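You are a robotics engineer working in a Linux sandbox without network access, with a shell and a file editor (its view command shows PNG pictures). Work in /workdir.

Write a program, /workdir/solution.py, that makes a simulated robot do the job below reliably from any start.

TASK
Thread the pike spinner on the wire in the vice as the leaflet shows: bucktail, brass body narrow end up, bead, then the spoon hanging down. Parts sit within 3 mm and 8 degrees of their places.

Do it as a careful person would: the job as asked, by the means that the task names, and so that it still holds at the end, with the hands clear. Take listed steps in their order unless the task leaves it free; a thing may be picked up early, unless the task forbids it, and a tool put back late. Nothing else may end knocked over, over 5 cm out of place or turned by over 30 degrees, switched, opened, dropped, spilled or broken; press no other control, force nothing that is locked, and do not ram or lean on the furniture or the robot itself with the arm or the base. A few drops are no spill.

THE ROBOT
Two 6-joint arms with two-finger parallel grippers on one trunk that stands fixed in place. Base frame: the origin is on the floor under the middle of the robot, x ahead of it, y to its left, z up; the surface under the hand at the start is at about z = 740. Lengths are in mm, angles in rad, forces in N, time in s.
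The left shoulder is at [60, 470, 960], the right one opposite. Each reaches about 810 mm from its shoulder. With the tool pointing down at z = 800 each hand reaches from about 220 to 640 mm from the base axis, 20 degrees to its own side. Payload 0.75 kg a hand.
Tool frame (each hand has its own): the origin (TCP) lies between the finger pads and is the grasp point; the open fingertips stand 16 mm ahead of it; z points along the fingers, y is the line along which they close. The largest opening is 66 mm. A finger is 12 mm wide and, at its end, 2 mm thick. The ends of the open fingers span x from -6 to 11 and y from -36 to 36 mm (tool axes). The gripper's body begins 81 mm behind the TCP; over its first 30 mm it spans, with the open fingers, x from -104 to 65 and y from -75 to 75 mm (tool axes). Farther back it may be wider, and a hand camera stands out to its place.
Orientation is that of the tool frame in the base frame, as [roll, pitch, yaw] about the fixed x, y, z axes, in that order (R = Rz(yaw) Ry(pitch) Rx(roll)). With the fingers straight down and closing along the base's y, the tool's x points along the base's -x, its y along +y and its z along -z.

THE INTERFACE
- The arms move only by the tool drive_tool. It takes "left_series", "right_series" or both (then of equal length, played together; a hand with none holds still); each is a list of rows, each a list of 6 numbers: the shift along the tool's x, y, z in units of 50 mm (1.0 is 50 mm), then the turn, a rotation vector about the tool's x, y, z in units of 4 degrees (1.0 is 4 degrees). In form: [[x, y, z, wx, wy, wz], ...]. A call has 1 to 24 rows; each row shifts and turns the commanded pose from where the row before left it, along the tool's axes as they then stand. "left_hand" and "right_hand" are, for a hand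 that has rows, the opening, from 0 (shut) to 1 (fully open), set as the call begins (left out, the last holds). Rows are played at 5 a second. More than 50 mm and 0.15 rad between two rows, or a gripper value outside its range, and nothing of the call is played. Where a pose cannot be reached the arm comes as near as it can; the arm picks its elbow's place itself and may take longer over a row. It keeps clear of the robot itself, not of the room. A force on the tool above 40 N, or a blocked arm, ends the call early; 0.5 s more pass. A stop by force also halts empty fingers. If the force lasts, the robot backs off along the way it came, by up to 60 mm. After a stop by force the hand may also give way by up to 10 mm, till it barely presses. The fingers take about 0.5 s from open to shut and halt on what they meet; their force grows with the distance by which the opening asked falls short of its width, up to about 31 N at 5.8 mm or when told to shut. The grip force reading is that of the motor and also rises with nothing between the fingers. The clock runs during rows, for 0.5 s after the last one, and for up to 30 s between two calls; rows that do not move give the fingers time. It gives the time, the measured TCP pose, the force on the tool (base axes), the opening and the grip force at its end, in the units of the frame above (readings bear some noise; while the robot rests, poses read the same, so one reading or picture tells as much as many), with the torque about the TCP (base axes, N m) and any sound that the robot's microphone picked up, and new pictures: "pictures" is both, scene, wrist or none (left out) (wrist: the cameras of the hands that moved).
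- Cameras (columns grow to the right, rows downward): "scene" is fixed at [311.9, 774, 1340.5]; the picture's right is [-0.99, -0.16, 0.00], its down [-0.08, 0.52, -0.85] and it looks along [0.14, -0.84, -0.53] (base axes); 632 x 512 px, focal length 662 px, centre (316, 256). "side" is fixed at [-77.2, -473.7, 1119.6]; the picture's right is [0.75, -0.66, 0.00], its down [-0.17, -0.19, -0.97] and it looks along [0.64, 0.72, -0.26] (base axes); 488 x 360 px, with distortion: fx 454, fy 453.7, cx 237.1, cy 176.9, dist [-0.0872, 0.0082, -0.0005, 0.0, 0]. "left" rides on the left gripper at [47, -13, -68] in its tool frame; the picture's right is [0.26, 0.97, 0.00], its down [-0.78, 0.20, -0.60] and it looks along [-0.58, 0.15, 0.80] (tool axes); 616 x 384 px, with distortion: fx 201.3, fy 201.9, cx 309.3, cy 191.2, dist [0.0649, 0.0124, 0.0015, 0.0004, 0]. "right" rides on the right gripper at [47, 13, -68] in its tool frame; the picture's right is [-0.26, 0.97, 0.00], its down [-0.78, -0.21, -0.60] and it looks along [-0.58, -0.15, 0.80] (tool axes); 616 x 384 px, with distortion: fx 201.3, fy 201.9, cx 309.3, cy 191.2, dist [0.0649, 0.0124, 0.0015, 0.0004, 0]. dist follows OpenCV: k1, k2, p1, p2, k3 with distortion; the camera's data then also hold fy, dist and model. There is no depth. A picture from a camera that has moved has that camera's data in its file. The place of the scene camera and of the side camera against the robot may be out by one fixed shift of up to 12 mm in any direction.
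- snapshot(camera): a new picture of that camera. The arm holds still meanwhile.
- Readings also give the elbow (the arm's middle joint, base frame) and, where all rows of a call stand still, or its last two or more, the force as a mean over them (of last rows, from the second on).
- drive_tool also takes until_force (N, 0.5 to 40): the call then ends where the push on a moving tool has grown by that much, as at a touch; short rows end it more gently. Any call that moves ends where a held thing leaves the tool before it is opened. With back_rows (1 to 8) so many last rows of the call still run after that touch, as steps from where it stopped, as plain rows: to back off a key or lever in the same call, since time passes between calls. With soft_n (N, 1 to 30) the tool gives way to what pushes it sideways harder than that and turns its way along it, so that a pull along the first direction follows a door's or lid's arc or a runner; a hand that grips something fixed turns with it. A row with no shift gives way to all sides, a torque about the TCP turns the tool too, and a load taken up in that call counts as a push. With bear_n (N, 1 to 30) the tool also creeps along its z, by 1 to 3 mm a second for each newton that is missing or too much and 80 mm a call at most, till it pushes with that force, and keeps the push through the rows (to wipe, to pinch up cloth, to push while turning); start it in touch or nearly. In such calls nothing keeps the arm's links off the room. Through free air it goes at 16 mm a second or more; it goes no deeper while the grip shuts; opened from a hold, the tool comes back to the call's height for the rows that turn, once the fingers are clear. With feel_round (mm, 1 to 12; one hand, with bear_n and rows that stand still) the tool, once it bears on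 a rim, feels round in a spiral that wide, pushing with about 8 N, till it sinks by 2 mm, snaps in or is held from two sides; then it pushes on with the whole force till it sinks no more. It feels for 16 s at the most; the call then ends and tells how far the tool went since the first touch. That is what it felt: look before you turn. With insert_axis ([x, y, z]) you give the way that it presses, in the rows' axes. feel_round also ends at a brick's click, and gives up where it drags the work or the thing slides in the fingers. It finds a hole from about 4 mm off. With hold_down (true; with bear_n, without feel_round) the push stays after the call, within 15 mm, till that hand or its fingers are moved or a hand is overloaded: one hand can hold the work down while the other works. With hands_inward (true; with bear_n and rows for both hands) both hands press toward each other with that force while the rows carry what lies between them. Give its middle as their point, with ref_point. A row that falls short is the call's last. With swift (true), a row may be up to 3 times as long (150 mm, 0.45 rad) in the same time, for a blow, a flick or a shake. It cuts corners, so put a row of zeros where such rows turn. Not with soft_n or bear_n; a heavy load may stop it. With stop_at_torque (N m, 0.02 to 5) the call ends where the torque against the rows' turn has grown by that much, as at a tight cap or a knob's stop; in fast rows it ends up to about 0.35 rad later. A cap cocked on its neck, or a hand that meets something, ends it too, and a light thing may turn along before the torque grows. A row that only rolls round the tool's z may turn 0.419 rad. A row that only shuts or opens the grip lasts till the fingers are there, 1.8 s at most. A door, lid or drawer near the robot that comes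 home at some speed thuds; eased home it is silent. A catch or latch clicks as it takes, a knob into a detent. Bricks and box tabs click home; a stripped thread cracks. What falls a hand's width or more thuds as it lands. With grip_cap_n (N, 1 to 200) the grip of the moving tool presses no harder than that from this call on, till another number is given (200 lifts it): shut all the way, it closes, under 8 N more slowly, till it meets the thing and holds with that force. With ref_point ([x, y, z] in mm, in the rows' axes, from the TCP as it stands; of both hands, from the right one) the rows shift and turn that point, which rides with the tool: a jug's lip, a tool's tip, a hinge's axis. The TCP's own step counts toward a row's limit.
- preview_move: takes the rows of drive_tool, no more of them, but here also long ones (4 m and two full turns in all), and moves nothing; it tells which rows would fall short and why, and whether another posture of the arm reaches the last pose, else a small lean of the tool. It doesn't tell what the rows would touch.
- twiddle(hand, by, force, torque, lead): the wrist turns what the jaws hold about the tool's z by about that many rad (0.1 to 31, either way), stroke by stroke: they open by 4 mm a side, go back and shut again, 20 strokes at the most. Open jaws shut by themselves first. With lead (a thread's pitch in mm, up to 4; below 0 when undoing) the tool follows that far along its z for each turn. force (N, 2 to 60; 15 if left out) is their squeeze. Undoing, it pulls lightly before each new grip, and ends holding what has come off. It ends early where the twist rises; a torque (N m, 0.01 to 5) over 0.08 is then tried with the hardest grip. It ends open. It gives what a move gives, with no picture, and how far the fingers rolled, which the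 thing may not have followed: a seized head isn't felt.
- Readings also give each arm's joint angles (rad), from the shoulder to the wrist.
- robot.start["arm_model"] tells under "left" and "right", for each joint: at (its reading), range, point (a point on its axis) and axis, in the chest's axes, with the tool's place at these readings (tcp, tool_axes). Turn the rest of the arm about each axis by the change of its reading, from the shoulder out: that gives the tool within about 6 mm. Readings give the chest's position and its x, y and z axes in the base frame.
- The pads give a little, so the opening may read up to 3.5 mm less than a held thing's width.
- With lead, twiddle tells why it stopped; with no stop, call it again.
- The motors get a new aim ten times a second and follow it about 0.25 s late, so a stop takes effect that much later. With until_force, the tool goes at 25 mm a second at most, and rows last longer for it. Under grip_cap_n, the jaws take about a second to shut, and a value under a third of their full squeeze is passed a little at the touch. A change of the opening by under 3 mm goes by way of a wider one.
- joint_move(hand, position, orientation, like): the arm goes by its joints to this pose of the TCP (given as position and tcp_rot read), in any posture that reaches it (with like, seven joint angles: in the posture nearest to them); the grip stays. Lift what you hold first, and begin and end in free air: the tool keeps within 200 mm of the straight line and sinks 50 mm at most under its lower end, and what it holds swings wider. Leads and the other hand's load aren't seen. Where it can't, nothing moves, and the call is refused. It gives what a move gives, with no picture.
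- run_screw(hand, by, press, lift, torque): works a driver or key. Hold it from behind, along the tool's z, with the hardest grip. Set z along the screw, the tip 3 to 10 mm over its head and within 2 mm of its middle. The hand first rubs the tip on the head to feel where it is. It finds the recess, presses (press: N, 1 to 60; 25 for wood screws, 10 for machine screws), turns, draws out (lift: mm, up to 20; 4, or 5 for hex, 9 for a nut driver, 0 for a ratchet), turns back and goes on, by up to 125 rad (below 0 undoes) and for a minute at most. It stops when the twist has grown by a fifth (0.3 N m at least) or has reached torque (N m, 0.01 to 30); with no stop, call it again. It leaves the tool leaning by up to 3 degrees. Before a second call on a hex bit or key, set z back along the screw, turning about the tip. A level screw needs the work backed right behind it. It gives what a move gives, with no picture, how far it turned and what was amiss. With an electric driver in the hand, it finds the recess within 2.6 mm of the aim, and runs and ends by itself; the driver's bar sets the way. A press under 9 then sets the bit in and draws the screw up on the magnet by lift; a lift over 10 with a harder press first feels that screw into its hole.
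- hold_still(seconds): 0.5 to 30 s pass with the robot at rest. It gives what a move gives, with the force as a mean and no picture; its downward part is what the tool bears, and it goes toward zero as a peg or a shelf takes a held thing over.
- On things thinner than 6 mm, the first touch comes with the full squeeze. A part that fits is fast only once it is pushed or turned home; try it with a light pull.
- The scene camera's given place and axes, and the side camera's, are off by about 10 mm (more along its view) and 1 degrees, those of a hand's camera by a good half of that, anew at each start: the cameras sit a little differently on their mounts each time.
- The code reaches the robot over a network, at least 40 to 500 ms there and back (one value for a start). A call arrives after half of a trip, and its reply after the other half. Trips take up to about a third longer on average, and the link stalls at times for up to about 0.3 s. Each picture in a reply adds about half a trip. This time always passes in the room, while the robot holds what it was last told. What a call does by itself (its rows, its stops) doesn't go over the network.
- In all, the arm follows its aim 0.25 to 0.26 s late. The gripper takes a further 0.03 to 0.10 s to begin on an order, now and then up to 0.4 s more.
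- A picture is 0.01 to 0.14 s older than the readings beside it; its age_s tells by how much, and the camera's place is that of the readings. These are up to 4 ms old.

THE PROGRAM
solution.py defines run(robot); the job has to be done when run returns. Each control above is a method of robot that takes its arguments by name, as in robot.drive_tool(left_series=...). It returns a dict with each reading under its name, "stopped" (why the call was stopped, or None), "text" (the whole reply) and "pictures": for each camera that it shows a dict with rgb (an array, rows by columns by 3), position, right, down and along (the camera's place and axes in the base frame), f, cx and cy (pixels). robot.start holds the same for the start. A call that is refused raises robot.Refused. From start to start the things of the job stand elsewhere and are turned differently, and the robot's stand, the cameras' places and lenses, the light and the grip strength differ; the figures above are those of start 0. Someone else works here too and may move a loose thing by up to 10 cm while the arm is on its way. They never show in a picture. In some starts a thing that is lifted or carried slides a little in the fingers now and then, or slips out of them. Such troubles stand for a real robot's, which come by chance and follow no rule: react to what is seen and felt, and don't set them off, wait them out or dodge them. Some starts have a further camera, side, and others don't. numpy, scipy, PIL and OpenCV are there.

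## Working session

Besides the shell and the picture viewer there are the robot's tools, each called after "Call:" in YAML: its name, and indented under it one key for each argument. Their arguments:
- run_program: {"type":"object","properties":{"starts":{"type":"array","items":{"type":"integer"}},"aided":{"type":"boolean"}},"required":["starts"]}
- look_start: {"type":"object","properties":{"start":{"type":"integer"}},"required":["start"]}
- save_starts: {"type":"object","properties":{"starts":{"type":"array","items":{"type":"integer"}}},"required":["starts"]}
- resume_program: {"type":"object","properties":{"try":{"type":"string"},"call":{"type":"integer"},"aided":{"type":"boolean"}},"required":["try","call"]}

Start 0 reads:
time: 0.0
left_position: [437.8, 307.0, 1017.3]
left_tcp_rot: [3.133, -0.019, 3.14]
left_ft_force: [0.1, 0.7, 0.6]
left_wrist_torque: [-0.01, 0.05, -0.03]
left_grip_width: 66.0
left_gripper_force: 0.0
left_joint angles: [0.408, 0.195, 0.0, 1.459, 0.0, 1.508, 0.405]
left_elbow: [168.3, 424.0, 1241.9]
right_position: [277.1, -82.4, 1070.0]
right_tcp_rot: [-3.121, -0.01, -3.136]
right_ft_force: [0.7, -0.2, -0.1]
right_wrist_torque: [0.02, -0.05, -0.01]
right_grip_width: 66.4
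right_gripper_force: 0.1
right_joint angles: [1.059, 0.325, 0.0, 1.096, 0.0, 1.744, 1.054]
right_elbow: [135.5, -337.7, 1222.8]
chest position: [-0.0, -0.1, 960.0]
chest axes: [[1.0, 0.0, 0.0], [0.0, 1.0, 0.0], [0.0, 0.0, 1.0]]
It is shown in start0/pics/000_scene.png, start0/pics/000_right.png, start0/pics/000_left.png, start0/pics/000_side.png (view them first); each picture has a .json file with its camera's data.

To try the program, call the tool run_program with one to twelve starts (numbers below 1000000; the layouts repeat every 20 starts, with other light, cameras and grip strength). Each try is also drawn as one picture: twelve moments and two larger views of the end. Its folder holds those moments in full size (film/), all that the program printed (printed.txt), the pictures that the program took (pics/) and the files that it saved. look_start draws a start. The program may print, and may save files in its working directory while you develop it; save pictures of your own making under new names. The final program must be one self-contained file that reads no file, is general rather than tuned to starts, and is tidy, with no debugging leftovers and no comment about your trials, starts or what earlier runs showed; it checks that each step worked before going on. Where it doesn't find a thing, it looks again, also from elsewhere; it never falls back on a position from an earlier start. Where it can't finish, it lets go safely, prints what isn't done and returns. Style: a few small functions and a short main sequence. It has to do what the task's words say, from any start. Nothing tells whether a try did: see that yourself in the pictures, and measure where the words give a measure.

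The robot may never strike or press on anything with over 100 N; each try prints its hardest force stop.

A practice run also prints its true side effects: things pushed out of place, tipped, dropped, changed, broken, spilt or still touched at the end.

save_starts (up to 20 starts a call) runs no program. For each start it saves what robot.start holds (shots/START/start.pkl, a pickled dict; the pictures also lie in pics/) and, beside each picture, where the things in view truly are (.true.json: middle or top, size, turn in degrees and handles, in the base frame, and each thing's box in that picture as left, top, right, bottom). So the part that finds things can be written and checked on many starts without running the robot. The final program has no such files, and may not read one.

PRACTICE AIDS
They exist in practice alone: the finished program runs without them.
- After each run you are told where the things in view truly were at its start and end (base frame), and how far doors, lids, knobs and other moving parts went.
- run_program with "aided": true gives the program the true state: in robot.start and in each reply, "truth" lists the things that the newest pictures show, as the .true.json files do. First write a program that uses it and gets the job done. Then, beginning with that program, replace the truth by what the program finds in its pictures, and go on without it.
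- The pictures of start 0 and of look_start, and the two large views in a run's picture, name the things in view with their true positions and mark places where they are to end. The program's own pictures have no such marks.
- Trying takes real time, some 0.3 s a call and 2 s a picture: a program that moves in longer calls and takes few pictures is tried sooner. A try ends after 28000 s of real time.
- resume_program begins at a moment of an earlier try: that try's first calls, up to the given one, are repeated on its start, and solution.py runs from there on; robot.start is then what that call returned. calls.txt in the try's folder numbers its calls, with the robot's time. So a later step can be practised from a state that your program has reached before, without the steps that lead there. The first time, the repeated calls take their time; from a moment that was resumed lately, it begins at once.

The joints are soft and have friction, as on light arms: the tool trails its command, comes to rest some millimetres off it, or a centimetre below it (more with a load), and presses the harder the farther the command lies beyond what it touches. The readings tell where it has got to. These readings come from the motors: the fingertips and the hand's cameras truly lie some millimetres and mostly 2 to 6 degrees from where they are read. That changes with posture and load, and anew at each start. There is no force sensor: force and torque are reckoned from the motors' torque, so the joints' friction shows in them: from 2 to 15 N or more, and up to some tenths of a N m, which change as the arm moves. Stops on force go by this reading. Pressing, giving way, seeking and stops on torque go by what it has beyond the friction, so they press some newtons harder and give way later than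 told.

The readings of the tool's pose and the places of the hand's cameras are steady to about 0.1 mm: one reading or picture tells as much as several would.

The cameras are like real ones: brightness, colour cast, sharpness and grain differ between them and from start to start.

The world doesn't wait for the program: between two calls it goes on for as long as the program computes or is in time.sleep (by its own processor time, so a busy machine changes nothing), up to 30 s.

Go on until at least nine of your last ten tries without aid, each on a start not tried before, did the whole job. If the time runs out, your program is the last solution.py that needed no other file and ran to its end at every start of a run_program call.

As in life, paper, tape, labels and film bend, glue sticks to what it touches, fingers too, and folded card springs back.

```bash
cd /workdir; ls -laR . | head -60; cat start0/pics/*.json; nproc; free -g; python3 -c "import cv2, scipy, numpy; print(cv2.__version__, scipy.__version__, numpy.__version__)"
```

```text
.:
total 16
drwxr-xr-x  4 agent agent 4096 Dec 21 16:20 .
drwxr-xr-x 22 root  root  4096 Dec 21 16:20 ..
drwxr-xr-x  2 agent agent 4096 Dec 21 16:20 pics
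drwxr-xr-x  3 agent agent 4096 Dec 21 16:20 start0

./pics:
total 8
drwxr-xr-x 2 agent agent 4096 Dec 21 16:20 .
drwxr-xr-x 4 agent agent 4096 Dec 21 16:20 ..

./start0:
total 12
drwxr-xr-x 3 agent agent 4096 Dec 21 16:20 .
drwxr-xr-x 4 agent agent 4096 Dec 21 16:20 ..
drwxr-xr-x 2 agent agent 4096 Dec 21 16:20 pics

./start0/pics:
total 1212
drwxr-xr-x 2 agent agent   4096 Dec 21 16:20 .
drwxr-xr-x 3 agent agent   4096 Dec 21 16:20 ..
-rw-r--r-- 1 agent agent    273 Jan  1  1970 000_left.json
-rw-r--r-- 1 agent agent 290628 Jan  1  1970 000_left.png
-rw-r--r-- 1 agent agent    274 Jan  1  1970 000_right.json
-rw-r--r-- 1 agent agent 267423 Jan  1  1970 000_right.png
-rw-r--r-- 1 agent agent    197 Jan  1  1970 000_scene.json
-rw-r--r-- 1 agent agent 418700 Jan  1  1970 000_scene.png
-rw-r--r-- 1 agent agent    272 Jan  1  1970 000_side.json
-rw-r--r-- 1 agent agent 230540 Jan  1  1970 000_side.png
{"position": [390.9, 294.2, 1086.3], "right": [-0.2548, 0.9669, 0.0148], "down": [0.7872, 0.1985, 0.5838], "along": [0.5615, 0.1604, -0.8117], "f": 201.3, "cx": 309.3, "cy": 191.2, "fy": 201.9, "dist": [0.0649, 0.0124, 0.0015, 0.0004, 0], "model": "radial", "age_s": 0.046}{"position": [231.0, -68.6, 1138.7], "right": [0.2497, 0.9681, -0.0215], "down": [0.783, -0.1888, 0.5927], "along": [0.5697, -0.1649, -0.8052], "f": 201.3, "cx": 309.3, "cy": 191.2, "fy": 201.9, "dist": [0.0649, 0.0124, 0.0015, 0.0004, 0], "model": "radial", "age_s": 0.046}{"position": [311.9, 774.0, 1340.5], "right": [-0.9872, -0.1594, 0.0], "down": [-0.0843, 0.5223, -0.8486], "along": [0.1353, -0.8377, -0.5291], "f": 662.5, "cx": 316.0, "cy": 256.0, "age_s": 0.073}{"position": [-77.2, -473.7, 1119.6], "right": [0.7476, -0.6642, 0.0], "down": [-0.1721, -0.1938, -0.9658], "along": [0.6415, 0.722, -0.2592], "f":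 454.0, "cx": 237.1, "cy": 176.9, "fy": 453.7, "dist": [-0.0872, 0.0082, -0.0005, 0.0, 0], "model": "radial", "age_s": 0.108}2
               total        used        free      shared  buff/cache   available
Mem:               3           0           3           0           0           3
Swap:              0           0           0
4.12.0 1.16.1 2.3.5
```

View /workdir/start0/pics/000_scene.png

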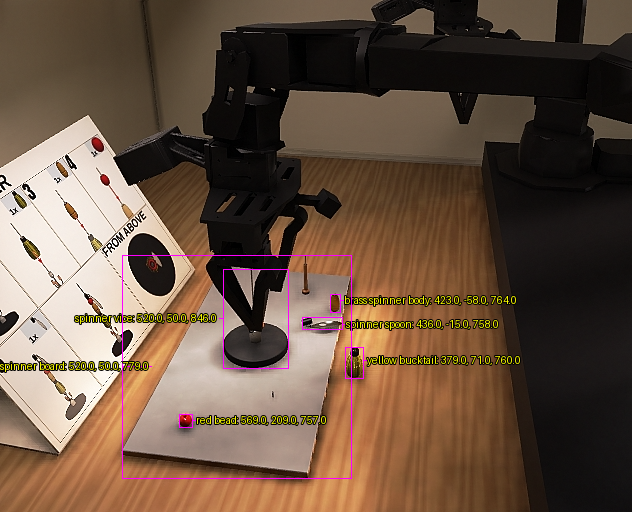

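View /workdir/start0/pics/000_right.png

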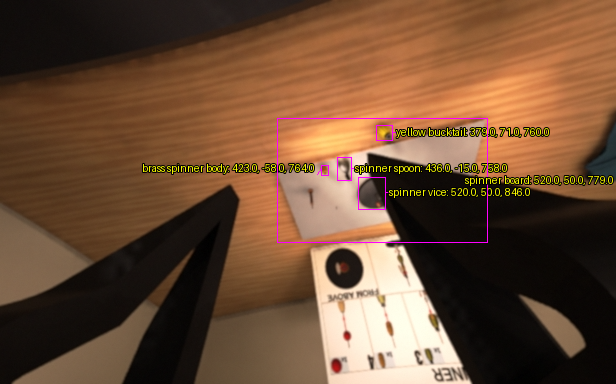

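View /workdir/start0/pics/000_left.png

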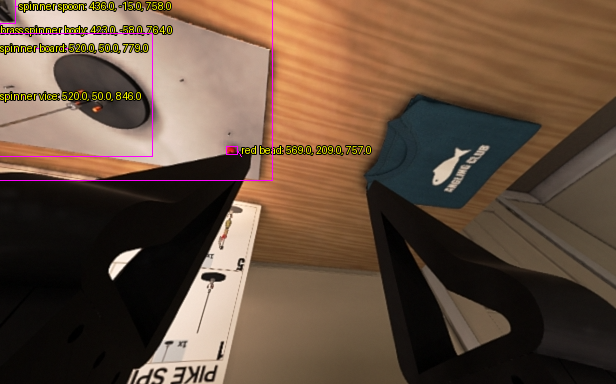

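View /workdir/start0/pics/000_side.png

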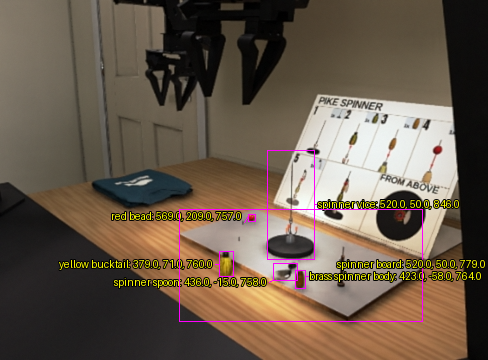

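Call:
save_starts:
  starts: [0,1,2,3,4,5,6,7,8,9,10,11,12,13,14,15,16,17,18,19]

```text
shots/0: start.pkl, pics/000_scene.true.json, pics/000_right.true.json, pics/000_left.true.json, pics/000_side.true.json
shots/1: start.pkl, pics/000_scene.true.json, pics/000_right.true.json, pics/000_left.true.json, pics/000_side.true.json
shots/2: start.pkl, pics/000_scene.true.json, pics/000_right.true.json, pics/000_left.true.json, pics/000_side.true.json
shots/3: start.pkl, pics/000_scene.true.json, pics/000_right.true.json, pics/000_left.true.json, pics/000_side.true.json
shots/4: start.pkl, pics/000_scene.true.json, pics/000_right.true.json, pics/000_left.true.json, pics/000_side.true.json
shots/5: start.pkl, pics/000_scene.true.json, pics/000_right.true.json, pics/000_left.true.json, pics/000_side.true.json
shots/6: start.pkl, pics/000_scene.true.json, pics/000_right.true.json, pics/000_left.true.json, pics/000_side.true.json
shots/7: start.pkl, pics/000_scene.true.json, pics/000_right.true.json, pics/000_left.true.json, pics/000_side.true.json
shots/8: start.pkl, pics/000_scene.true.json, pics/000_right.true.json, pics/000_left.true.json, pics/000_side.true.json
shots/9: start.pkl, pics/000_scene.true.json, pics/000_right.true.json, pics/000_left.true.json, pics/000_side.true.json
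shots/10: start.pkl, pics/000_scene.true.json, pics/000_right.true.json, pics/000_left.true.json, pics/000_side.true.json
shots/11: start.pkl, pics/000_scene.true.json, pics/000_right.true.json, pics/000_left.true.json, pics/000_side.true.json
shots/12: start.pkl, pics/000_scene.true.json, pics/000_right.true.json, pics/000_left.true.json, pics/000_side.true.json
shots/13: start.pkl, pics/000_scene.true.json, pics/000_right.true.json, pics/000_left.true.json, pics/000_side.true.json
shots/14: start.pkl, pics/000_scene.true.json, pics/000_right.true.json, pics/000_left.true.json, pics/000_side.true.json
shots/15: start.pkl, pics/000_scene.true.json, pics/000_right.true.json, pics/000_left.true.json, pics/000_side.true.json
shots/16: start.pkl, pics/000_scene.true.json, pics/000_right.true.json, pics/000_left.true.json, pics/000_side.true.json
shots/17: start.pkl, pics/000_scene.true.json, pics/000_right.true.json, pics/000_left.true.json, pics/000_side.true.json
shots/18: start.pkl, pics/000_scene.true.json, pics/000_right.true.json, pics/000_left.true.json, pics/000_side.true.json
shots/19: start.pkl, pics/000_scene.true.json, pics/000_right.true.json, pics/000_left.true.json, pics/000_side.true.json
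```

```bash
cd /workdir; ls shots/0 shots/0/pics; cat shots/0/pics/000_scene.true.json; echo; python3 -c "
import pickle
d=pickle.load(open('shots/0/start.pkl','rb'))
for k,v in d.items():
    if k=='pictures':
        for c,p in v.items(): print(c,{a:(b if a!='rgb' else b.shape) for a,b in p.items()})
    else: print(k,repr(v))
"; ls shots/*/pics | grep side.png | wc -l
```

```text
shots/0:
pics
start.pkl

shots/0/pics:
000_left.json
000_left.png
000_left.true.json
000_right.json
000_right.png
000_right.true.json
000_scene.json
000_scene.png
000_scene.true.json
000_side.json
000_side.png
000_side.true.json
{"time_s": 0.0, "things": [{"name": "yellow bucktail", "centre": [379.0, 71.0, 760.0], "size": [22.0, 21.0, 40.0], "yaw": -82.0, "tilt": 0, "foot_top_z": [740.0, 780.0], "box": [345, 347, 363, 378]}, {"name": "brass spinner body", "centre": [423.0, -58.0, 764.0], "size": [15.0, 14.0, 28.0], "yaw": 108.0, "tilt": 0, "foot_top_z": [750.0, 778.0], "box": [330, 294, 340, 312]}, {"name": "red bead", "centre": [569.0, 209.0, 757.0], "size": [16.0, 15.0, 14.0], "yaw": 145.0, "tilt": 0, "foot_top_z": [750.0, 764.0], "box": [179, 414, 192, 427]}, {"name": "spinner spoon", "centre": [436.0, -15.0, 758.0], "size": [23.0, 26.0, 55.0], "yaw": 155.0, "tilt": 107, "foot_top_z": [737.0, 780.0], "box": [302, 317, 342, 329]}, {"name": "spinner vice", "centre": [520.0, 50.0, 846.0], "size": [90.0, 90.0, 192.0], "yaw": -90.0, "tilt": 0, "foot_top_z": [750.0, 942.0], "box": [223, 269, 288, 368]}, {"name": "spinner board", "centre": [520.0, 50.0, 779.0], "size": [420.0, 220.0, 78.0], "yaw": -90.0, "tilt": 0, "foot_top_z": [740.0, 818.0], "box": [122, 255, 351, 478]}]}
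stopped None
text 'time: 0.0\nleft_position: [437.8, 307.0, 1017.3]\nleft_tcp_rot: [3.133, -0.019, 3.14]\nleft_ft_force: [0.1, 0.7, 0.6]\nleft_wrist_torque: [-0.01, 0.05, -0.03]\nleft_grip_width: 66.0\nleft_gripper_force: 0.0\nleft_joint angles: [0.408, 0.195, 0.0, 1.459, 0.0, 1.508, 0.405]\nleft_elbow: [168.3, 424.0, 1241.9]\nright_position: [277.1, -82.4, 1070.0]\nright_tcp_rot: [-3.121, -0.01, -3.136]\nright_ft_force: [0.7, -0.2, -0.1]\nright_wrist_torque: [0.02, -0.05, -0.01]\nright_grip_width: 66.4\nright_gripper_force: 0.1\nright_joint angles: [1.059, 0.325, 0.0, 1.096, 0.0, 1.744, 1.054]\nright_elbow: [135.5, -337.7, 1222.8]\nchest position: [-0.0, -0.1, 960.0]\nchest axes: [[1.0, 0.0, 0.0], [0.0, 1.0, 0.0], [0.0, 0.0, 1.0]]'
time 0.0
left_position [437.8, 307.0, 1017.3]
left_tcp_rot [3.133, -0.019, 3.14]
left_ft_force [0.1, 0.7, 0.6]
left_wrist_torque [-0.01, 0.05, -0.03]
left_grip_width 66.0
left_gripper_force 0.0
left_joint angles [0.408, 0.195, 0.0, 1.459, 0.0, 1.508, 0.405]
left_elbow [168.3, 424.0, 1241.9]
right_position [277.1, -82.4, 1070.0]
right_tcp_rot [-3.121, -0.01, -3.136]
right_ft_force [0.7, -0.2, -0.1]
right_wrist_torque [0.02, -0.05, -0.01]
right_grip_width 66.4
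right_gripper_force 0.1
right_joint angles [1.059, 0.325, 0.0, 1.096, 0.0, 1.744, 1.054]
right_elbow [135.5, -337.7, 1222.8]
chest position [-0.0, -0.1, 960.0]
chest axes [[1.0, 0.0, 0.0], [0.0, 1.0, 0.0], [0.0, 0.0, 1.0]]
scene {'position': array([ 311.9,  774. , 1340.5]), 'right': array([-0.9872, -0.1594,  0.    ]), 'down': array([-0.0843,  0.5223, -0.8486]), 'along': array([ 0.1353, -0.8377, -0.5291]), 'f': 662.5, 'cx': 316.0, 'cy': 256.0, 'age_s': 0.073, 'rgb': (512, 632, 3)}
right {'position': array([ 231. ,  -68.6, 1138.7]), 'right': array([ 0.2497,  0.9681, -0.0215]), 'down': array([ 0.783 , -0.1888,  0.5927]), 'along': array([ 0.5697, -0.1649, -0.8052]), 'f': 201.3, 'cx': 309.3, 'cy': 191.2, 'fy': 201.9, 'dist': array([0.0649, 0.0124, 0.0015, 0.0004, 0.    ]), 'model': 'radial', 'age_s': 0.046, 'rgb': (384, 616, 3)}
left {'position': array([ 390.9,  294.2, 1086.3]), 'right': array([-0.2548,  0.9669,  0.0148]), 'down': array([0.7872, 0.1985, 0.5838]), 'along': array([ 0.5615,  0.1604, -0.8117]), 'f': 201.3, 'cx': 309.3, 'cy': 191.2, 'fy': 201.9, 'dist': array([0.0649, 0.0124, 0.0015, 0.0004, 0.    ]), 'model': 'radial', 'age_s': 0.046, 'rgb': (384, 616, 3)}
side {'position': array([ -77.2, -473.7, 1119.6]), 'right': array([ 0.7476, -0.6642,  0.    ]), 'down': array([-0.1721, -0.1938, -0.9658]), 'along': array([ 0.6415,  0.722 , -0.2592]), 'f': 454.0, 'cx': 237.1, 'cy': 176.9, 'fy': 453.7, 'dist': array([-0.0872,  0.0082, -0.0005,  0.    ,  0.    ]), 'model': 'radial', 'age_s': 0.108, 'rgb': (360, 488, 3)}
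arm_model {'left': {'at': [0.40753, 0.19618, 0.0, 1.45997, -0.00052, 1.50779, 0.40439], 'range': [[-3.05433, 3.05433], [-1.81514, 1.22173], [0.0, 0.0], [0.03491, 3.10669], [-3.05433, 3.05433], [-1.8326, 2.19911], [-3.05433, 3.05433]], 'point': [[60.0, 470.0, -48.0], [60.0, 470.0, 0.0], [60.0, 470.0, 0.0], [167.3, 423.7, 282.6], [350.3, 344.7, 265.6], [441.7, 305.2, 257.0], [439.6, 306.2, 152.3]], 'axis': [[0.0, 0.0, -1.0], [0.3964, 0.9181, 0.0], [0.0, 0.0, 0.0], [0.3964, 0.9181, 0.0], [-0.9147, 0.3949, 0.0853], [0.3964, 0.9181, 0.0004], [0.0204, -0.0093, 0.9997]], 'slides': [False, False, False, False, False, False, False], 'tcp': [437.7, 307.0, 57.3], 'tool_axes': [[-0.9998, 0.0023, 0.0197], [0.0025, 1.0, 0.0092], [-0.0196, 0.0093, -0.9998]]}, 'right': {'at': [1.06029, 0.32533, 0.0, 1.09659, 0.0, 1.74341, 1.054], 'range': [[-3.05433, 3.05433], [-1.81514, 1.22173], [0.0, 0.0], [0.03491, 3.10669], [-3.05433, 3.05433], [-1.8326, 2.19911], [-3.05433, 3.05433]], 'point': [[60.0, -470.0, -48.1], [60.0, -470.0, 0.0], [60.0, -470.0, 0.0], [134.4, -337.1, 265.2], [231.1, -164.5, 294.9], [279.4, -78.3, 309.7], [278.2, -80.4, 205.0]], 'axis': [[0.0, 0.0, 1.0], [-0.8725, 0.4886, 0.0], [0.0, 0.0, 0.0], [-0.8725, 0.4886, 0.0], [0.4833, 0.8628, 0.1482], [-0.8725, 0.4886, 0.0], [-0.0117, -0.0208, -0.9997]], 'slides': [False, False, False, False, False, False, False], 'tcp': [277.1, -82.4, 110.0], 'tool_axes': [[-0.9999, -0.0053, 0.011], [-0.0055, 0.9998, -0.0208], [-0.0109, -0.0208, -0.9997]]}}
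20
```

```bash
cd /workdir; python3 -c "
import pickle,json
for s in range(20):
    d=pickle.load(open(f'shots/{s}/start.pkl','rb'))
    print('==',s,d['left_position'],d['right_position'],d['chest position'],list(d['pictures']), d['pictures']['scene']['position'], d['pictures']['scene']['rgb'].shape, d['pictures']['left']['rgb'].shape, d['pictures']['left']['f'])
    seen={}
    for c in d['pictures']:
        for t in json.load(open(f'shots/{s}/pics/000_{c}.true.json'))['things']: seen[t['name']]=t
    for t in seen.values(): print('   ',t['name'],t['centre'],t['size'],t['yaw'],t['tilt'],t['foot_top_z'], {k:v for k,v in t.items() if k not in('name','centre','size','yaw','tilt','foot_top_z','box')})
"
```

```text
== 0 [437.8, 307.0, 1017.3] [277.1, -82.4, 1070.0] [-0.0, -0.1, 960.0] ['scene', 'right', 'left', 'side'] [ 311.9  774.  1340.5] (512, 632, 3) (384, 616, 3) 201.3
    yellow bucktail [379.0, 71.0, 760.0] [22.0, 21.0, 40.0] -82.0 0 [740.0, 780.0] {}
    brass spinner body [423.0, -58.0, 764.0] [15.0, 14.0, 28.0] 108.0 0 [750.0, 778.0] {}
    red bead [569.0, 209.0, 757.0] [16.0, 15.0, 14.0] 145.0 0 [750.0, 764.0] {}
    spinner spoon [436.0, -15.0, 758.0] [23.0, 26.0, 55.0] 155.0 107 [737.0, 780.0] {}
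    spinner vice [520.0, 50.0, 846.0] [90.0, 90.0, 192.0] -90.0 0 [750.0, 942.0] {}
    spinner board [520.0, 50.0, 779.0] [420.0, 220.0, 78.0] -90.0 0 [740.0, 818.0] {}
== 1 [414.7, 294.5, 1004.1] [281.0, -65.7, 1058.6] [-0.1, 0.1, 960.1] ['scene', 'right', 'left', 'side'] [ 289.1 -461.4 1399.3] (512, 632, 3) (384, 616, 3) 201.3
    yellow bucktail [556.0, 71.0, 770.0] [22.0, 21.0, 40.0] 35.0 0 [750.0, 790.0] {}
    brass spinner body [512.0, 268.0, 764.0] [15.0, 14.0, 28.0] 98.0 0 [750.0, 778.0] {}
    red bead [495.0, -107.0, 747.0] [16.0, 15.0, 14.0] -162.0 0 [740.0, 754.0] {}
    spinner spoon [464.0, -45.0, 758.0] [23.0, 26.0, 55.0] -137.0 107 [737.0, 780.0] {}
    spinner vice [520.0, 150.0, 846.0] [90.0, 90.0, 192.0] -90.0 0 [750.0, 942.0] {}
    spinner board [520.0, 150.0, 779.0] [420.0, 220.0, 78.0] -90.0 0 [740.0, 818.0] {}
    pike spinner leaflet [780.0, 161.0, 873.0] [420.0, 193.0, 265.0] -81.0 0 [740.0, 1005.0] {}
== 2 [307.3, 177.4, 1066.2] [261.5, -124.1, 1080.4] [-0.0, 0.1, 959.9] ['scene', 'right', 'left', 'side'] [ 299.2  613.  1412.7] (512, 632, 3) (384, 616, 3) 201.3
    yellow bucktail [564.0, 146.0, 770.0] [22.0, 21.0, 40.0] 33.0 0 [750.0, 790.0] {}
    brass spinner body [552.0, -152.0, 764.0] [15.0, 14.0, 28.0] -128.0 0 [750.0, 778.0] {}
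    red bead [461.0, 198.0, 757.0] [16.0, 15.0, 14.0] -77.0 0 [750.0, 764.0] {}
    spinner spoon [438.0, -109.0, 758.0] [23.0, 26.0, 55.0] 32.0 107 [737.0, 780.0] {}
    spinner vice [520.0, 50.0, 846.0] [90.0, 90.0, 192.0] -90.0 0 [750.0, 942.0] {}
    spinner board [520.0, 50.0, 779.0] [420.0, 220.0, 78.0] -90.0 0 [740.0, 818.0] {}
== 3 [270.0, 106.0, 1057.6] [314.3, -161.9, 1073.9] [0.1, 0.0, 960.0] ['scene', 'right', 'left', 'side'] [ 267.4 -610.6 1408.8] (512, 632, 3) (384, 616, 3) 201.3
    yellow bucktail [429.0, -101.0, 770.0] [22.0, 21.0, 40.0] 26.0 0 [750.0, 790.0] {}
    brass spinner body [430.0, -150.0, 764.0] [15.0, 14.0, 28.0] -8.0 0 [750.0, 778.0] {}
    red bead [611.0, 155.0, 757.0] [16.0, 15.0, 14.0] -137.0 0 [750.0, 764.0] {}
    spinner spoon [378.0, -58.0, 744.0] [23.0, 26.0, 55.0] 147.0 63 [718.0, 770.0] {}
    spinner vice [520.0, -50.0, 846.0] [90.0, 90.0, 192.0] -90.0 0 [750.0, 942.0] {}
    spinner board [520.0, -50.0, 779.0] [420.0, 220.0, 78.0] -90.0 0 [740.0, 818.0] {}
== 4 [374.8, 183.2, 993.5] [333.3, -115.5, 1037.1] [-0.0, -0.1, 960.0] ['scene', 'right', 'left', 'side'] [ 449.6 -449.8 1459.6] (512, 632, 3) (384, 616, 3) 201.3
    yellow bucktail [532.0, 301.0, 760.0] [22.0, 21.0, 40.0] 135.0 0 [740.0, 780.0] {}
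    brass spinner body [621.0, 72.0, 764.0] [15.0, 14.0, 28.0] 40.0 0 [750.0, 778.0] {}
    red bead [457.0, -153.0, 757.0] [16.0, 15.0, 14.0] 59.0 0 [750.0, 764.0] {}
    spinner spoon [447.0, 88.0, 758.0] [23.0, 26.0, 55.0] -71.0 107 [737.0, 780.0] {}
    spinner vice [520.0, 50.0, 846.0] [90.0, 90.0, 192.0] -90.0 0 [750.0, 942.0] {}
    spinner board [520.0, 50.0, 779.0] [420.0, 220.0, 78.0] -90.0 0 [740.0, 818.0] {}
    pike spinner leaflet [765.0, 32.0, 873.0] [420.0, 193.0, 265.0] -95.0 0 [740.0, 1005.0] {}
== 5 [276.7, 85.9, 1066.3] [428.3, -266.7, 1018.5] [0.1, -0.2, 960.1] ['scene', 'right', 'left', 'side'] [ 166.4  442.6 1455.9] (512, 632, 3) (384, 616, 3) 201.3
    yellow bucktail [522.0, 154.0, 770.0] [22.0, 21.0, 40.0] -144.0 0 [750.0, 790.0] {}
    brass spinner body [533.0, -285.0, 747.0] [15.0, 14.0, 28.0] 23.0 93 [736.0, 758.0] {}
    red bead [543.0, -201.0, 757.0] [16.0, 15.0, 14.0] -83.0 0 [750.0, 764.0] {}
    spinner spoon [367.0, -37.0, 744.0] [23.0, 26.0, 55.0] 27.0 62 [718.0, 769.0] {}
    spinner vice [520.0, -50.0, 846.0] [90.0, 90.0, 192.0] -90.0 0 [750.0, 942.0] {}
    spinner board [520.0, -50.0, 779.0] [420.0, 220.0, 78.0] -90.0 0 [740.0, 818.0] {}
    pike spinner leaflet [771.0, -68.0, 873.0] [420.0, 193.0, 265.0] -95.0 0 [740.0, 1005.0] {}
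== 6 [354.6, 366.3, 1070.0] [350.2, 0.2, 957.9] [0.1, -0.1, 959.9] ['scene', 'right', 'left', 'side'] [ 206.2  696.1 1444.2] (512, 632, 3) (384, 616, 3) 201.3
    yellow bucktail [422.0, 239.0, 770.0] [22.0, 21.0, 40.0] -6.0 0 [750.0, 790.0] {}
    brass spinner body [420.0, 331.0, 764.0] [15.0, 14.0, 28.0] 60.0 0 [750.0, 778.0] {}
    red bead [383.0, -41.0, 747.0] [16.0, 15.0, 14.0] 105.0 0 [740.0, 754.0] {}
    spinner spoon [590.0, 213.0, 758.0] [23.0, 26.0, 55.0] 137.0 107 [737.0, 780.0] {}
    spinner vice [520.0, 150.0, 846.0] [90.0, 90.0, 192.0] -90.0 0 [750.0, 942.0] {}
    spinner board [520.0, 150.0, 779.0] [420.0, 220.0, 78.0] -90.0 0 [740.0, 818.0] {}
== 7 [352.4, 225.9, 1046.5] [344.0, -73.4, 960.0] [-0.0, 0.1, 959.9] ['scene', 'right', 'left', 'side'] [ 367.8  589.  1496.6] (512, 632, 3) (384, 616, 3) 201.3
    yellow bucktail [496.0, 305.0, 770.0] [22.0, 21.0, 40.0] -56.0 0 [750.0, 790.0] {}
    brass spinner body [536.0, -30.0, 764.0] [15.0, 14.0, 28.0] 12.0 0 [750.0, 778.0] {}
    red bead [437.0, 274.0, 757.0] [16.0, 15.0, 14.0] 16.0 0 [750.0, 764.0] {}
    spinner spoon [453.0, -113.0, 744.0] [23.0, 26.0, 55.0] -148.0 62 [718.0, 769.0] {}
    spinner vice [520.0, 150.0, 846.0] [90.0, 90.0, 192.0] -90.0 0 [750.0, 942.0] {}
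    spinner board [520.0, 150.0, 779.0] [420.0, 220.0, 78.0] -90.0 0 [740.0, 818.0] {}
== 8 [375.4, 252.1, 1040.5] [280.8, -67.0, 1051.0] [0.0, -0.3, 960.2] ['scene', 'right', 'left', 'side'] [ 377.4 -380.9 1538.8] (512, 632, 3) (384, 616, 3) 201.3
    yellow bucktail [430.0, 169.0, 760.0] [22.0, 21.0, 40.0] 176.0 0 [740.0, 780.0] {}
    brass spinner body [558.0, 202.0, 764.0] [15.0, 14.0, 28.0] 40.0 0 [750.0, 778.0] {}
    red bead [432.0, -74.0, 747.0] [16.0, 15.0, 14.0] -84.0 0 [740.0, 754.0] {}
    spinner spoon [630.0, 275.0, 758.0] [23.0, 26.0, 55.0] 73.0 107 [737.0, 780.0] {}
    spinner vice [570.0, 100.0, 846.0] [90.0, 90.0, 192.0] -90.0 0 [750.0, 942.0] {}
    spinner board [570.0, 100.0, 779.0] [420.0, 220.0, 78.0] -90.0 0 [740.0, 818.0] {}
== 9 [325.0, 140.0, 1049.1] [276.7, -82.5, 1072.9] [-0.2, -0.2, 960.0] ['scene', 'right', 'left', 'side'] [  76.   618.4 1326.9] (512, 632, 3) (384, 616, 3) 201.3
    yellow bucktail [414.0, -24.0, 770.0] [22.0, 21.0, 40.0] -162.0 0 [750.0, 790.0] {}
    brass spinner body [498.0, -107.0, 764.0] [15.0, 14.0, 28.0] -136.0 0 [750.0, 778.0] {}
    red bead [401.0, -69.0, 747.0] [16.0, 15.0, 14.0] 80.0 0 [740.0, 754.0] {}
    spinner spoon [471.0, 191.0, 758.0] [23.0, 26.0, 55.0] -125.0 107 [737.0, 780.0] {}
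    spinner vice [520.0, 50.0, 846.0] [90.0, 90.0, 192.0] -90.0 0 [750.0, 942.0] {}
    spinner board [520.0, 50.0, 779.0] [420.0, 220.0, 78.0] -90.0 0 [740.0, 818.0] {}
== 10 [345.4, 237.2, 1063.5] [275.3, -85.8, 1067.1] [-0.0, 0.0, 959.9] ['scene', 'right', 'left', 'side'] [ 243.8 -544.  1329.1] (512, 632, 3) (384, 616, 3) 201.3
    yellow bucktail [423.0, -34.0, 770.0] [22.0, 21.0, 40.0] 1.0 0 [750.0, 790.0] {}
    brass spinner body [668.0, 159.0, 747.0] [15.0, 14.0, 28.0] -99.0 93 [737.0, 757.0] {}
    red bead [547.0, 281.0, 747.0] [16.0, 15.0, 14.0] 64.0 0 [740.0, 754.0] {}
    spinner spoon [437.0, 9.0, 758.0] [23.0, 26.0, 55.0] 152.0 107 [737.0, 780.0] {}
    spinner vice [520.0, 50.0, 846.0] [90.0, 90.0, 192.0] -90.0 0 [750.0, 942.0] {}
    spinner board [520.0, 50.0, 779.0] [420.0, 220.0, 78.0] -90.0 0 [740.0, 818.0] {}
== 11 [392.1, 293.1, 1022.2] [280.3, -70.7, 1075.6] [0.0, 0.0, 960.2] ['scene', 'right', 'left', 'side'] [ 116.5 1069.5 1485. ] (512, 632, 3) (384, 616, 3) 201.3
    yellow bucktail [375.0, 52.0, 760.0] [22.0, 21.0, 40.0] -35.0 0 [740.0, 780.0] {}
    brass spinner body [425.0, 222.0, 764.0] [15.0, 14.0, 28.0] 113.0 0 [750.0, 778.0] {}
    red bead [428.0, 76.0, 757.0] [16.0, 15.0, 14.0] -122.0 0 [750.0, 764.0] {}
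    spinner spoon [376.0, -35.0, 744.0] [23.0, 26.0, 55.0] 110.0 62 [718.0, 769.0] {}
    spinner vice [520.0, 150.0, 846.0] [90.0, 90.0, 192.0] -90.0 0 [750.0, 942.0] {}
    spinner board [520.0, 150.0, 779.0] [420.0, 220.0, 78.0] -90.0 0 [740.0, 818.0] {}
    pike spinner leaflet [774.0, 159.0, 873.0] [420.0, 193.0, 265.0] -92.0 0 [740.0, 1005.0] {}
== 12 [323.3, 143.7, 991.1] [332.7, -115.3, 1036.5] [0.1, 0.0, 960.1] ['scene', 'right', 'left', 'side'] [ 286.  -581.3 1467.9] (512, 632, 3) (384, 616, 3) 201.3
    yellow bucktail [377.0, -17.0, 760.0] [22.0, 21.0, 40.0] -71.0 0 [740.0, 780.0] {}
    brass spinner body [486.0, 105.0, 764.0] [15.0, 14.0, 28.0] 155.0 0 [750.0, 778.0] {}
    red bead [425.0, -91.0, 757.0] [16.0, 15.0, 14.0] -97.0 0 [750.0, 764.0] {}
    spinner spoon [455.0, 57.0, 758.0] [23.0, 26.0, 55.0] 132.0 107 [737.0, 780.0] {}
    spinner vice [520.0, -50.0, 846.0] [90.0, 90.0, 192.0] -90.0 0 [750.0, 942.0] {}
    spinner board [520.0, -50.0, 779.0] [420.0, 220.0, 78.0] -90.0 0 [740.0, 818.0] {}
== 13 [337.9, 100.2, 983.7] [327.7, -130.6, 1031.4] [-0.1, -0.1, 959.9] ['scene', 'right', 'left', 'side'] [ 419.  -506.4 1537. ] (512, 632, 3) (384, 616, 3) 201.3
    yellow bucktail [514.0, -72.0, 770.0] [22.0, 21.0, 40.0] 14.0 0 [750.0, 790.0] {}
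    brass spinner body [541.0, 218.0, 754.0] [15.0, 14.0, 28.0] -138.0 0 [740.0, 768.0] {}
    red bead [452.0, 23.0, 747.0] [16.0, 15.0, 14.0] -11.0 0 [740.0, 754.0] {}
    spinner spoon [488.0, -251.0, 744.0] [23.0, 26.0, 55.0] 59.0 62 [718.0, 769.0] {}
    spinner vice [570.0, 0.0, 846.0] [90.0, 90.0, 192.0] -90.0 0 [750.0, 942.0] {}
    spinner board [570.0, 0.0, 779.0] [420.0, 220.0, 78.0] -90.0 0 [740.0, 818.0] {}
== 14 [311.8, 168.7, 1082.2] [345.2, -66.9, 959.7] [0.0, 0.1, 959.9] ['scene', 'right', 'left', 'side'] [ 128.1  587.7 1434.4] (512, 632, 3) (384, 616, 3) 201.3
    yellow bucktail [501.0, 201.0, 770.0] [22.0, 21.0, 40.0] -64.0 0 [750.0, 790.0] {}
    brass spinner body [375.0, 78.0, 754.0] [15.0, 14.0, 28.0] -81.0 0 [740.0, 768.0] {}
    red bead [610.0, 60.0, 757.0] [16.0, 15.0, 14.0] 5.0 0 [750.0, 764.0] {}
    spinner spoon [416.0, 28.0, 750.0] [23.0, 26.0, 55.0] -178.0 50 [721.0, 779.0] {}
    spinner vice [520.0, 50.0, 846.0] [90.0, 90.0, 192.0] -90.0 0 [750.0, 942.0] {}
    spinner board [520.0, 50.0, 779.0] [420.0, 220.0, 78.0] -90.0 0 [740.0, 818.0] {}
== 15 [412.3, 365.4, 985.9] [279.4, -71.9, 1058.1] [-0.1, -0.1, 959.9] ['scene', 'right', 'left', 'side'] [ 248.9 -488.6 1372.8] (512, 632, 3) (384, 616, 3) 201.3
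    yellow bucktail [477.0, 146.0, 771.0] [22.0, 21.0, 40.0] -89.0 0 [751.0, 791.0] {}
    brass spinner body [443.0, 246.0, 764.0] [15.0, 14.0, 28.0] 17.0 0 [750.0, 778.0] {}
    red bead [416.0, 29.0, 757.0] [16.0, 15.0, 14.0] 115.0 0 [750.0, 764.0] {}
    spinner spoon [549.0, 133.0, 758.0] [23.0, 26.0, 55.0] -157.0 107 [737.0, 780.0] {}
    spinner vice [520.0, 50.0, 846.0] [90.0, 90.0, 192.0] -90.0 0 [750.0, 942.0] {}
    spinner board [520.0, 50.0, 779.0] [420.0, 220.0, 78.0] -90.0 0 [740.0, 818.0] {}
== 16 [330.1, 712.8, 1068.1] [331.7, -120.7, 1035.3] [-0.1, 0.0, 960.0] ['scene', 'right', 'left', 'side'] [ -94.6 -455.9 1199. ] (512, 632, 3) (384, 616, 3) 201.3
    yellow bucktail [505.0, 261.0, 750.0] [22.0, 21.0, 40.0] -174.0 93 [735.0, 765.0] {}
    brass spinner body [575.0, 116.0, 764.0] [15.0, 14.0, 28.0] -12.0 0 [750.0, 778.0] {}
    red bead [589.0, -218.0, 747.0] [16.0, 15.0, 14.0] -11.0 0 [740.0, 754.0] {}
    spinner spoon [457.0, -145.0, 751.0] [23.0, 26.0, 55.0] -172.0 57 [721.0, 780.0] {}
    spinner vice [570.0, 0.0, 846.0] [90.0, 90.0, 192.0] -90.0 0 [750.0, 942.0] {}
    spinner board [570.0, 0.0, 779.0] [420.0, 220.0, 78.0] -90.0 0 [740.0, 818.0] {}
== 17 [399.4, 192.4, 981.3] [404.2, -95.9, 959.2] [0.2, 0.1, 960.1] ['scene', 'right', 'left', 'side'] [ 196.5  566.4 1369.4] (512, 632, 3) (384, 616, 3) 201.3
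    yellow bucktail [566.0, 226.0, 770.0] [22.0, 21.0, 40.0] -46.0 0 [750.0, 790.0] {}
    brass spinner body [560.0, 158.0, 764.0] [15.0, 14.0, 28.0] 7.0 0 [750.0, 778.0] {}
    red bead [500.0, -21.0, 747.0] [16.0, 15.0, 14.0] 70.0 0 [740.0, 754.0] {}
    spinner spoon [490.0, -152.0, 748.0] [23.0, 26.0, 55.0] -98.0 107 [727.0, 770.0] {}
    spinner vice [620.0, 50.0, 846.0] [90.0, 90.0, 192.0] -90.0 0 [750.0, 942.0] {}
    spinner board [620.0, 50.0, 779.0] [420.0, 220.0, 78.0] -90.0 0 [740.0, 818.0] {}
== 18 [346.1, 65.4, 1003.8] [449.7, -365.5, 1038.3] [0.1, -0.1, 960.2] ['scene', 'right', 'left', 'side'] [ 129.6 -387.1 1551.8] (512, 632, 3) (384, 616, 3) 201.3
    yellow bucktail [658.0, -175.0, 749.0] [22.0, 21.0, 40.0] -74.0 102 [731.0, 768.0] {}
    brass spinner body [513.0, -254.0, 764.0] [15.0, 14.0, 28.0] 141.0 0 [750.0, 778.0] {}
    red bead [498.0, 183.0, 748.0] [16.0, 15.0, 14.0] -161.0 97 [737.0, 758.0] {}
    spinner spoon [544.0, -205.0, 758.0] [23.0, 26.0, 55.0] -170.0 107 [737.0, 780.0] {}
    spinner vice [520.0, -50.0, 846.0] [90.0, 90.0, 192.0] -90.0 0 [750.0, 942.0] {}
    spinner board [520.0, -50.0, 779.0] [420.0, 220.0, 78.0] -90.0 0 [740.0, 818.0] {}
== 19 [345.7, 235.6, 1072.7] [348.3, -44.1, 959.3] [0.0, 0.1, 959.8] ['scene', 'right', 'left', 'side'] [ 125.4  700.9 1373.2] (512, 632, 3) (384, 616, 3) 201.3
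    yellow bucktail [414.0, 153.0, 770.0] [22.0, 21.0, 40.0] 146.0 0 [750.0, 790.0] {}
    brass spinner body [451.0, -58.0, 764.0] [15.0, 14.0, 28.0] 53.0 0 [750.0, 778.0] {}
    red bead [592.0, 318.0, 757.0] [16.0, 15.0, 14.0] 7.0 0 [750.0, 764.0] {}
    spinner spoon [387.0, -25.0, 744.0] [23.0, 26.0, 55.0] -48.0 63 [718.0, 770.0] {}
    spinner vice [520.0, 150.0, 846.0] [90.0, 90.0, 192.0] -90.0 0 [750.0, 942.0] {}
    spinner board [520.0, 150.0, 779.0] [420.0, 220.0, 78.0] -90.0 0 [740.0, 818.0] {}
```

```bash
cd /workdir; mkdir -p v; python3 -c "
import pickle,cv2,numpy as np
for cam in ['scene','side']:
  for g in range(2):
    ims=[]
    for s in range(g*10,g*10+9):
        d=pickle.load(open(f'shots/{s}/start.pkl','rb'))
        ims.append(cv2.resize(d['pictures'][cam]['rgb'][...,::-1],(632,512)))
    cv2.imwrite(f'v/{cam}{g}.png',np.vstack([np.hstack(ims[i*3:i*3+3]) for i in range(3)]))
"
```

```text
(no output)
```

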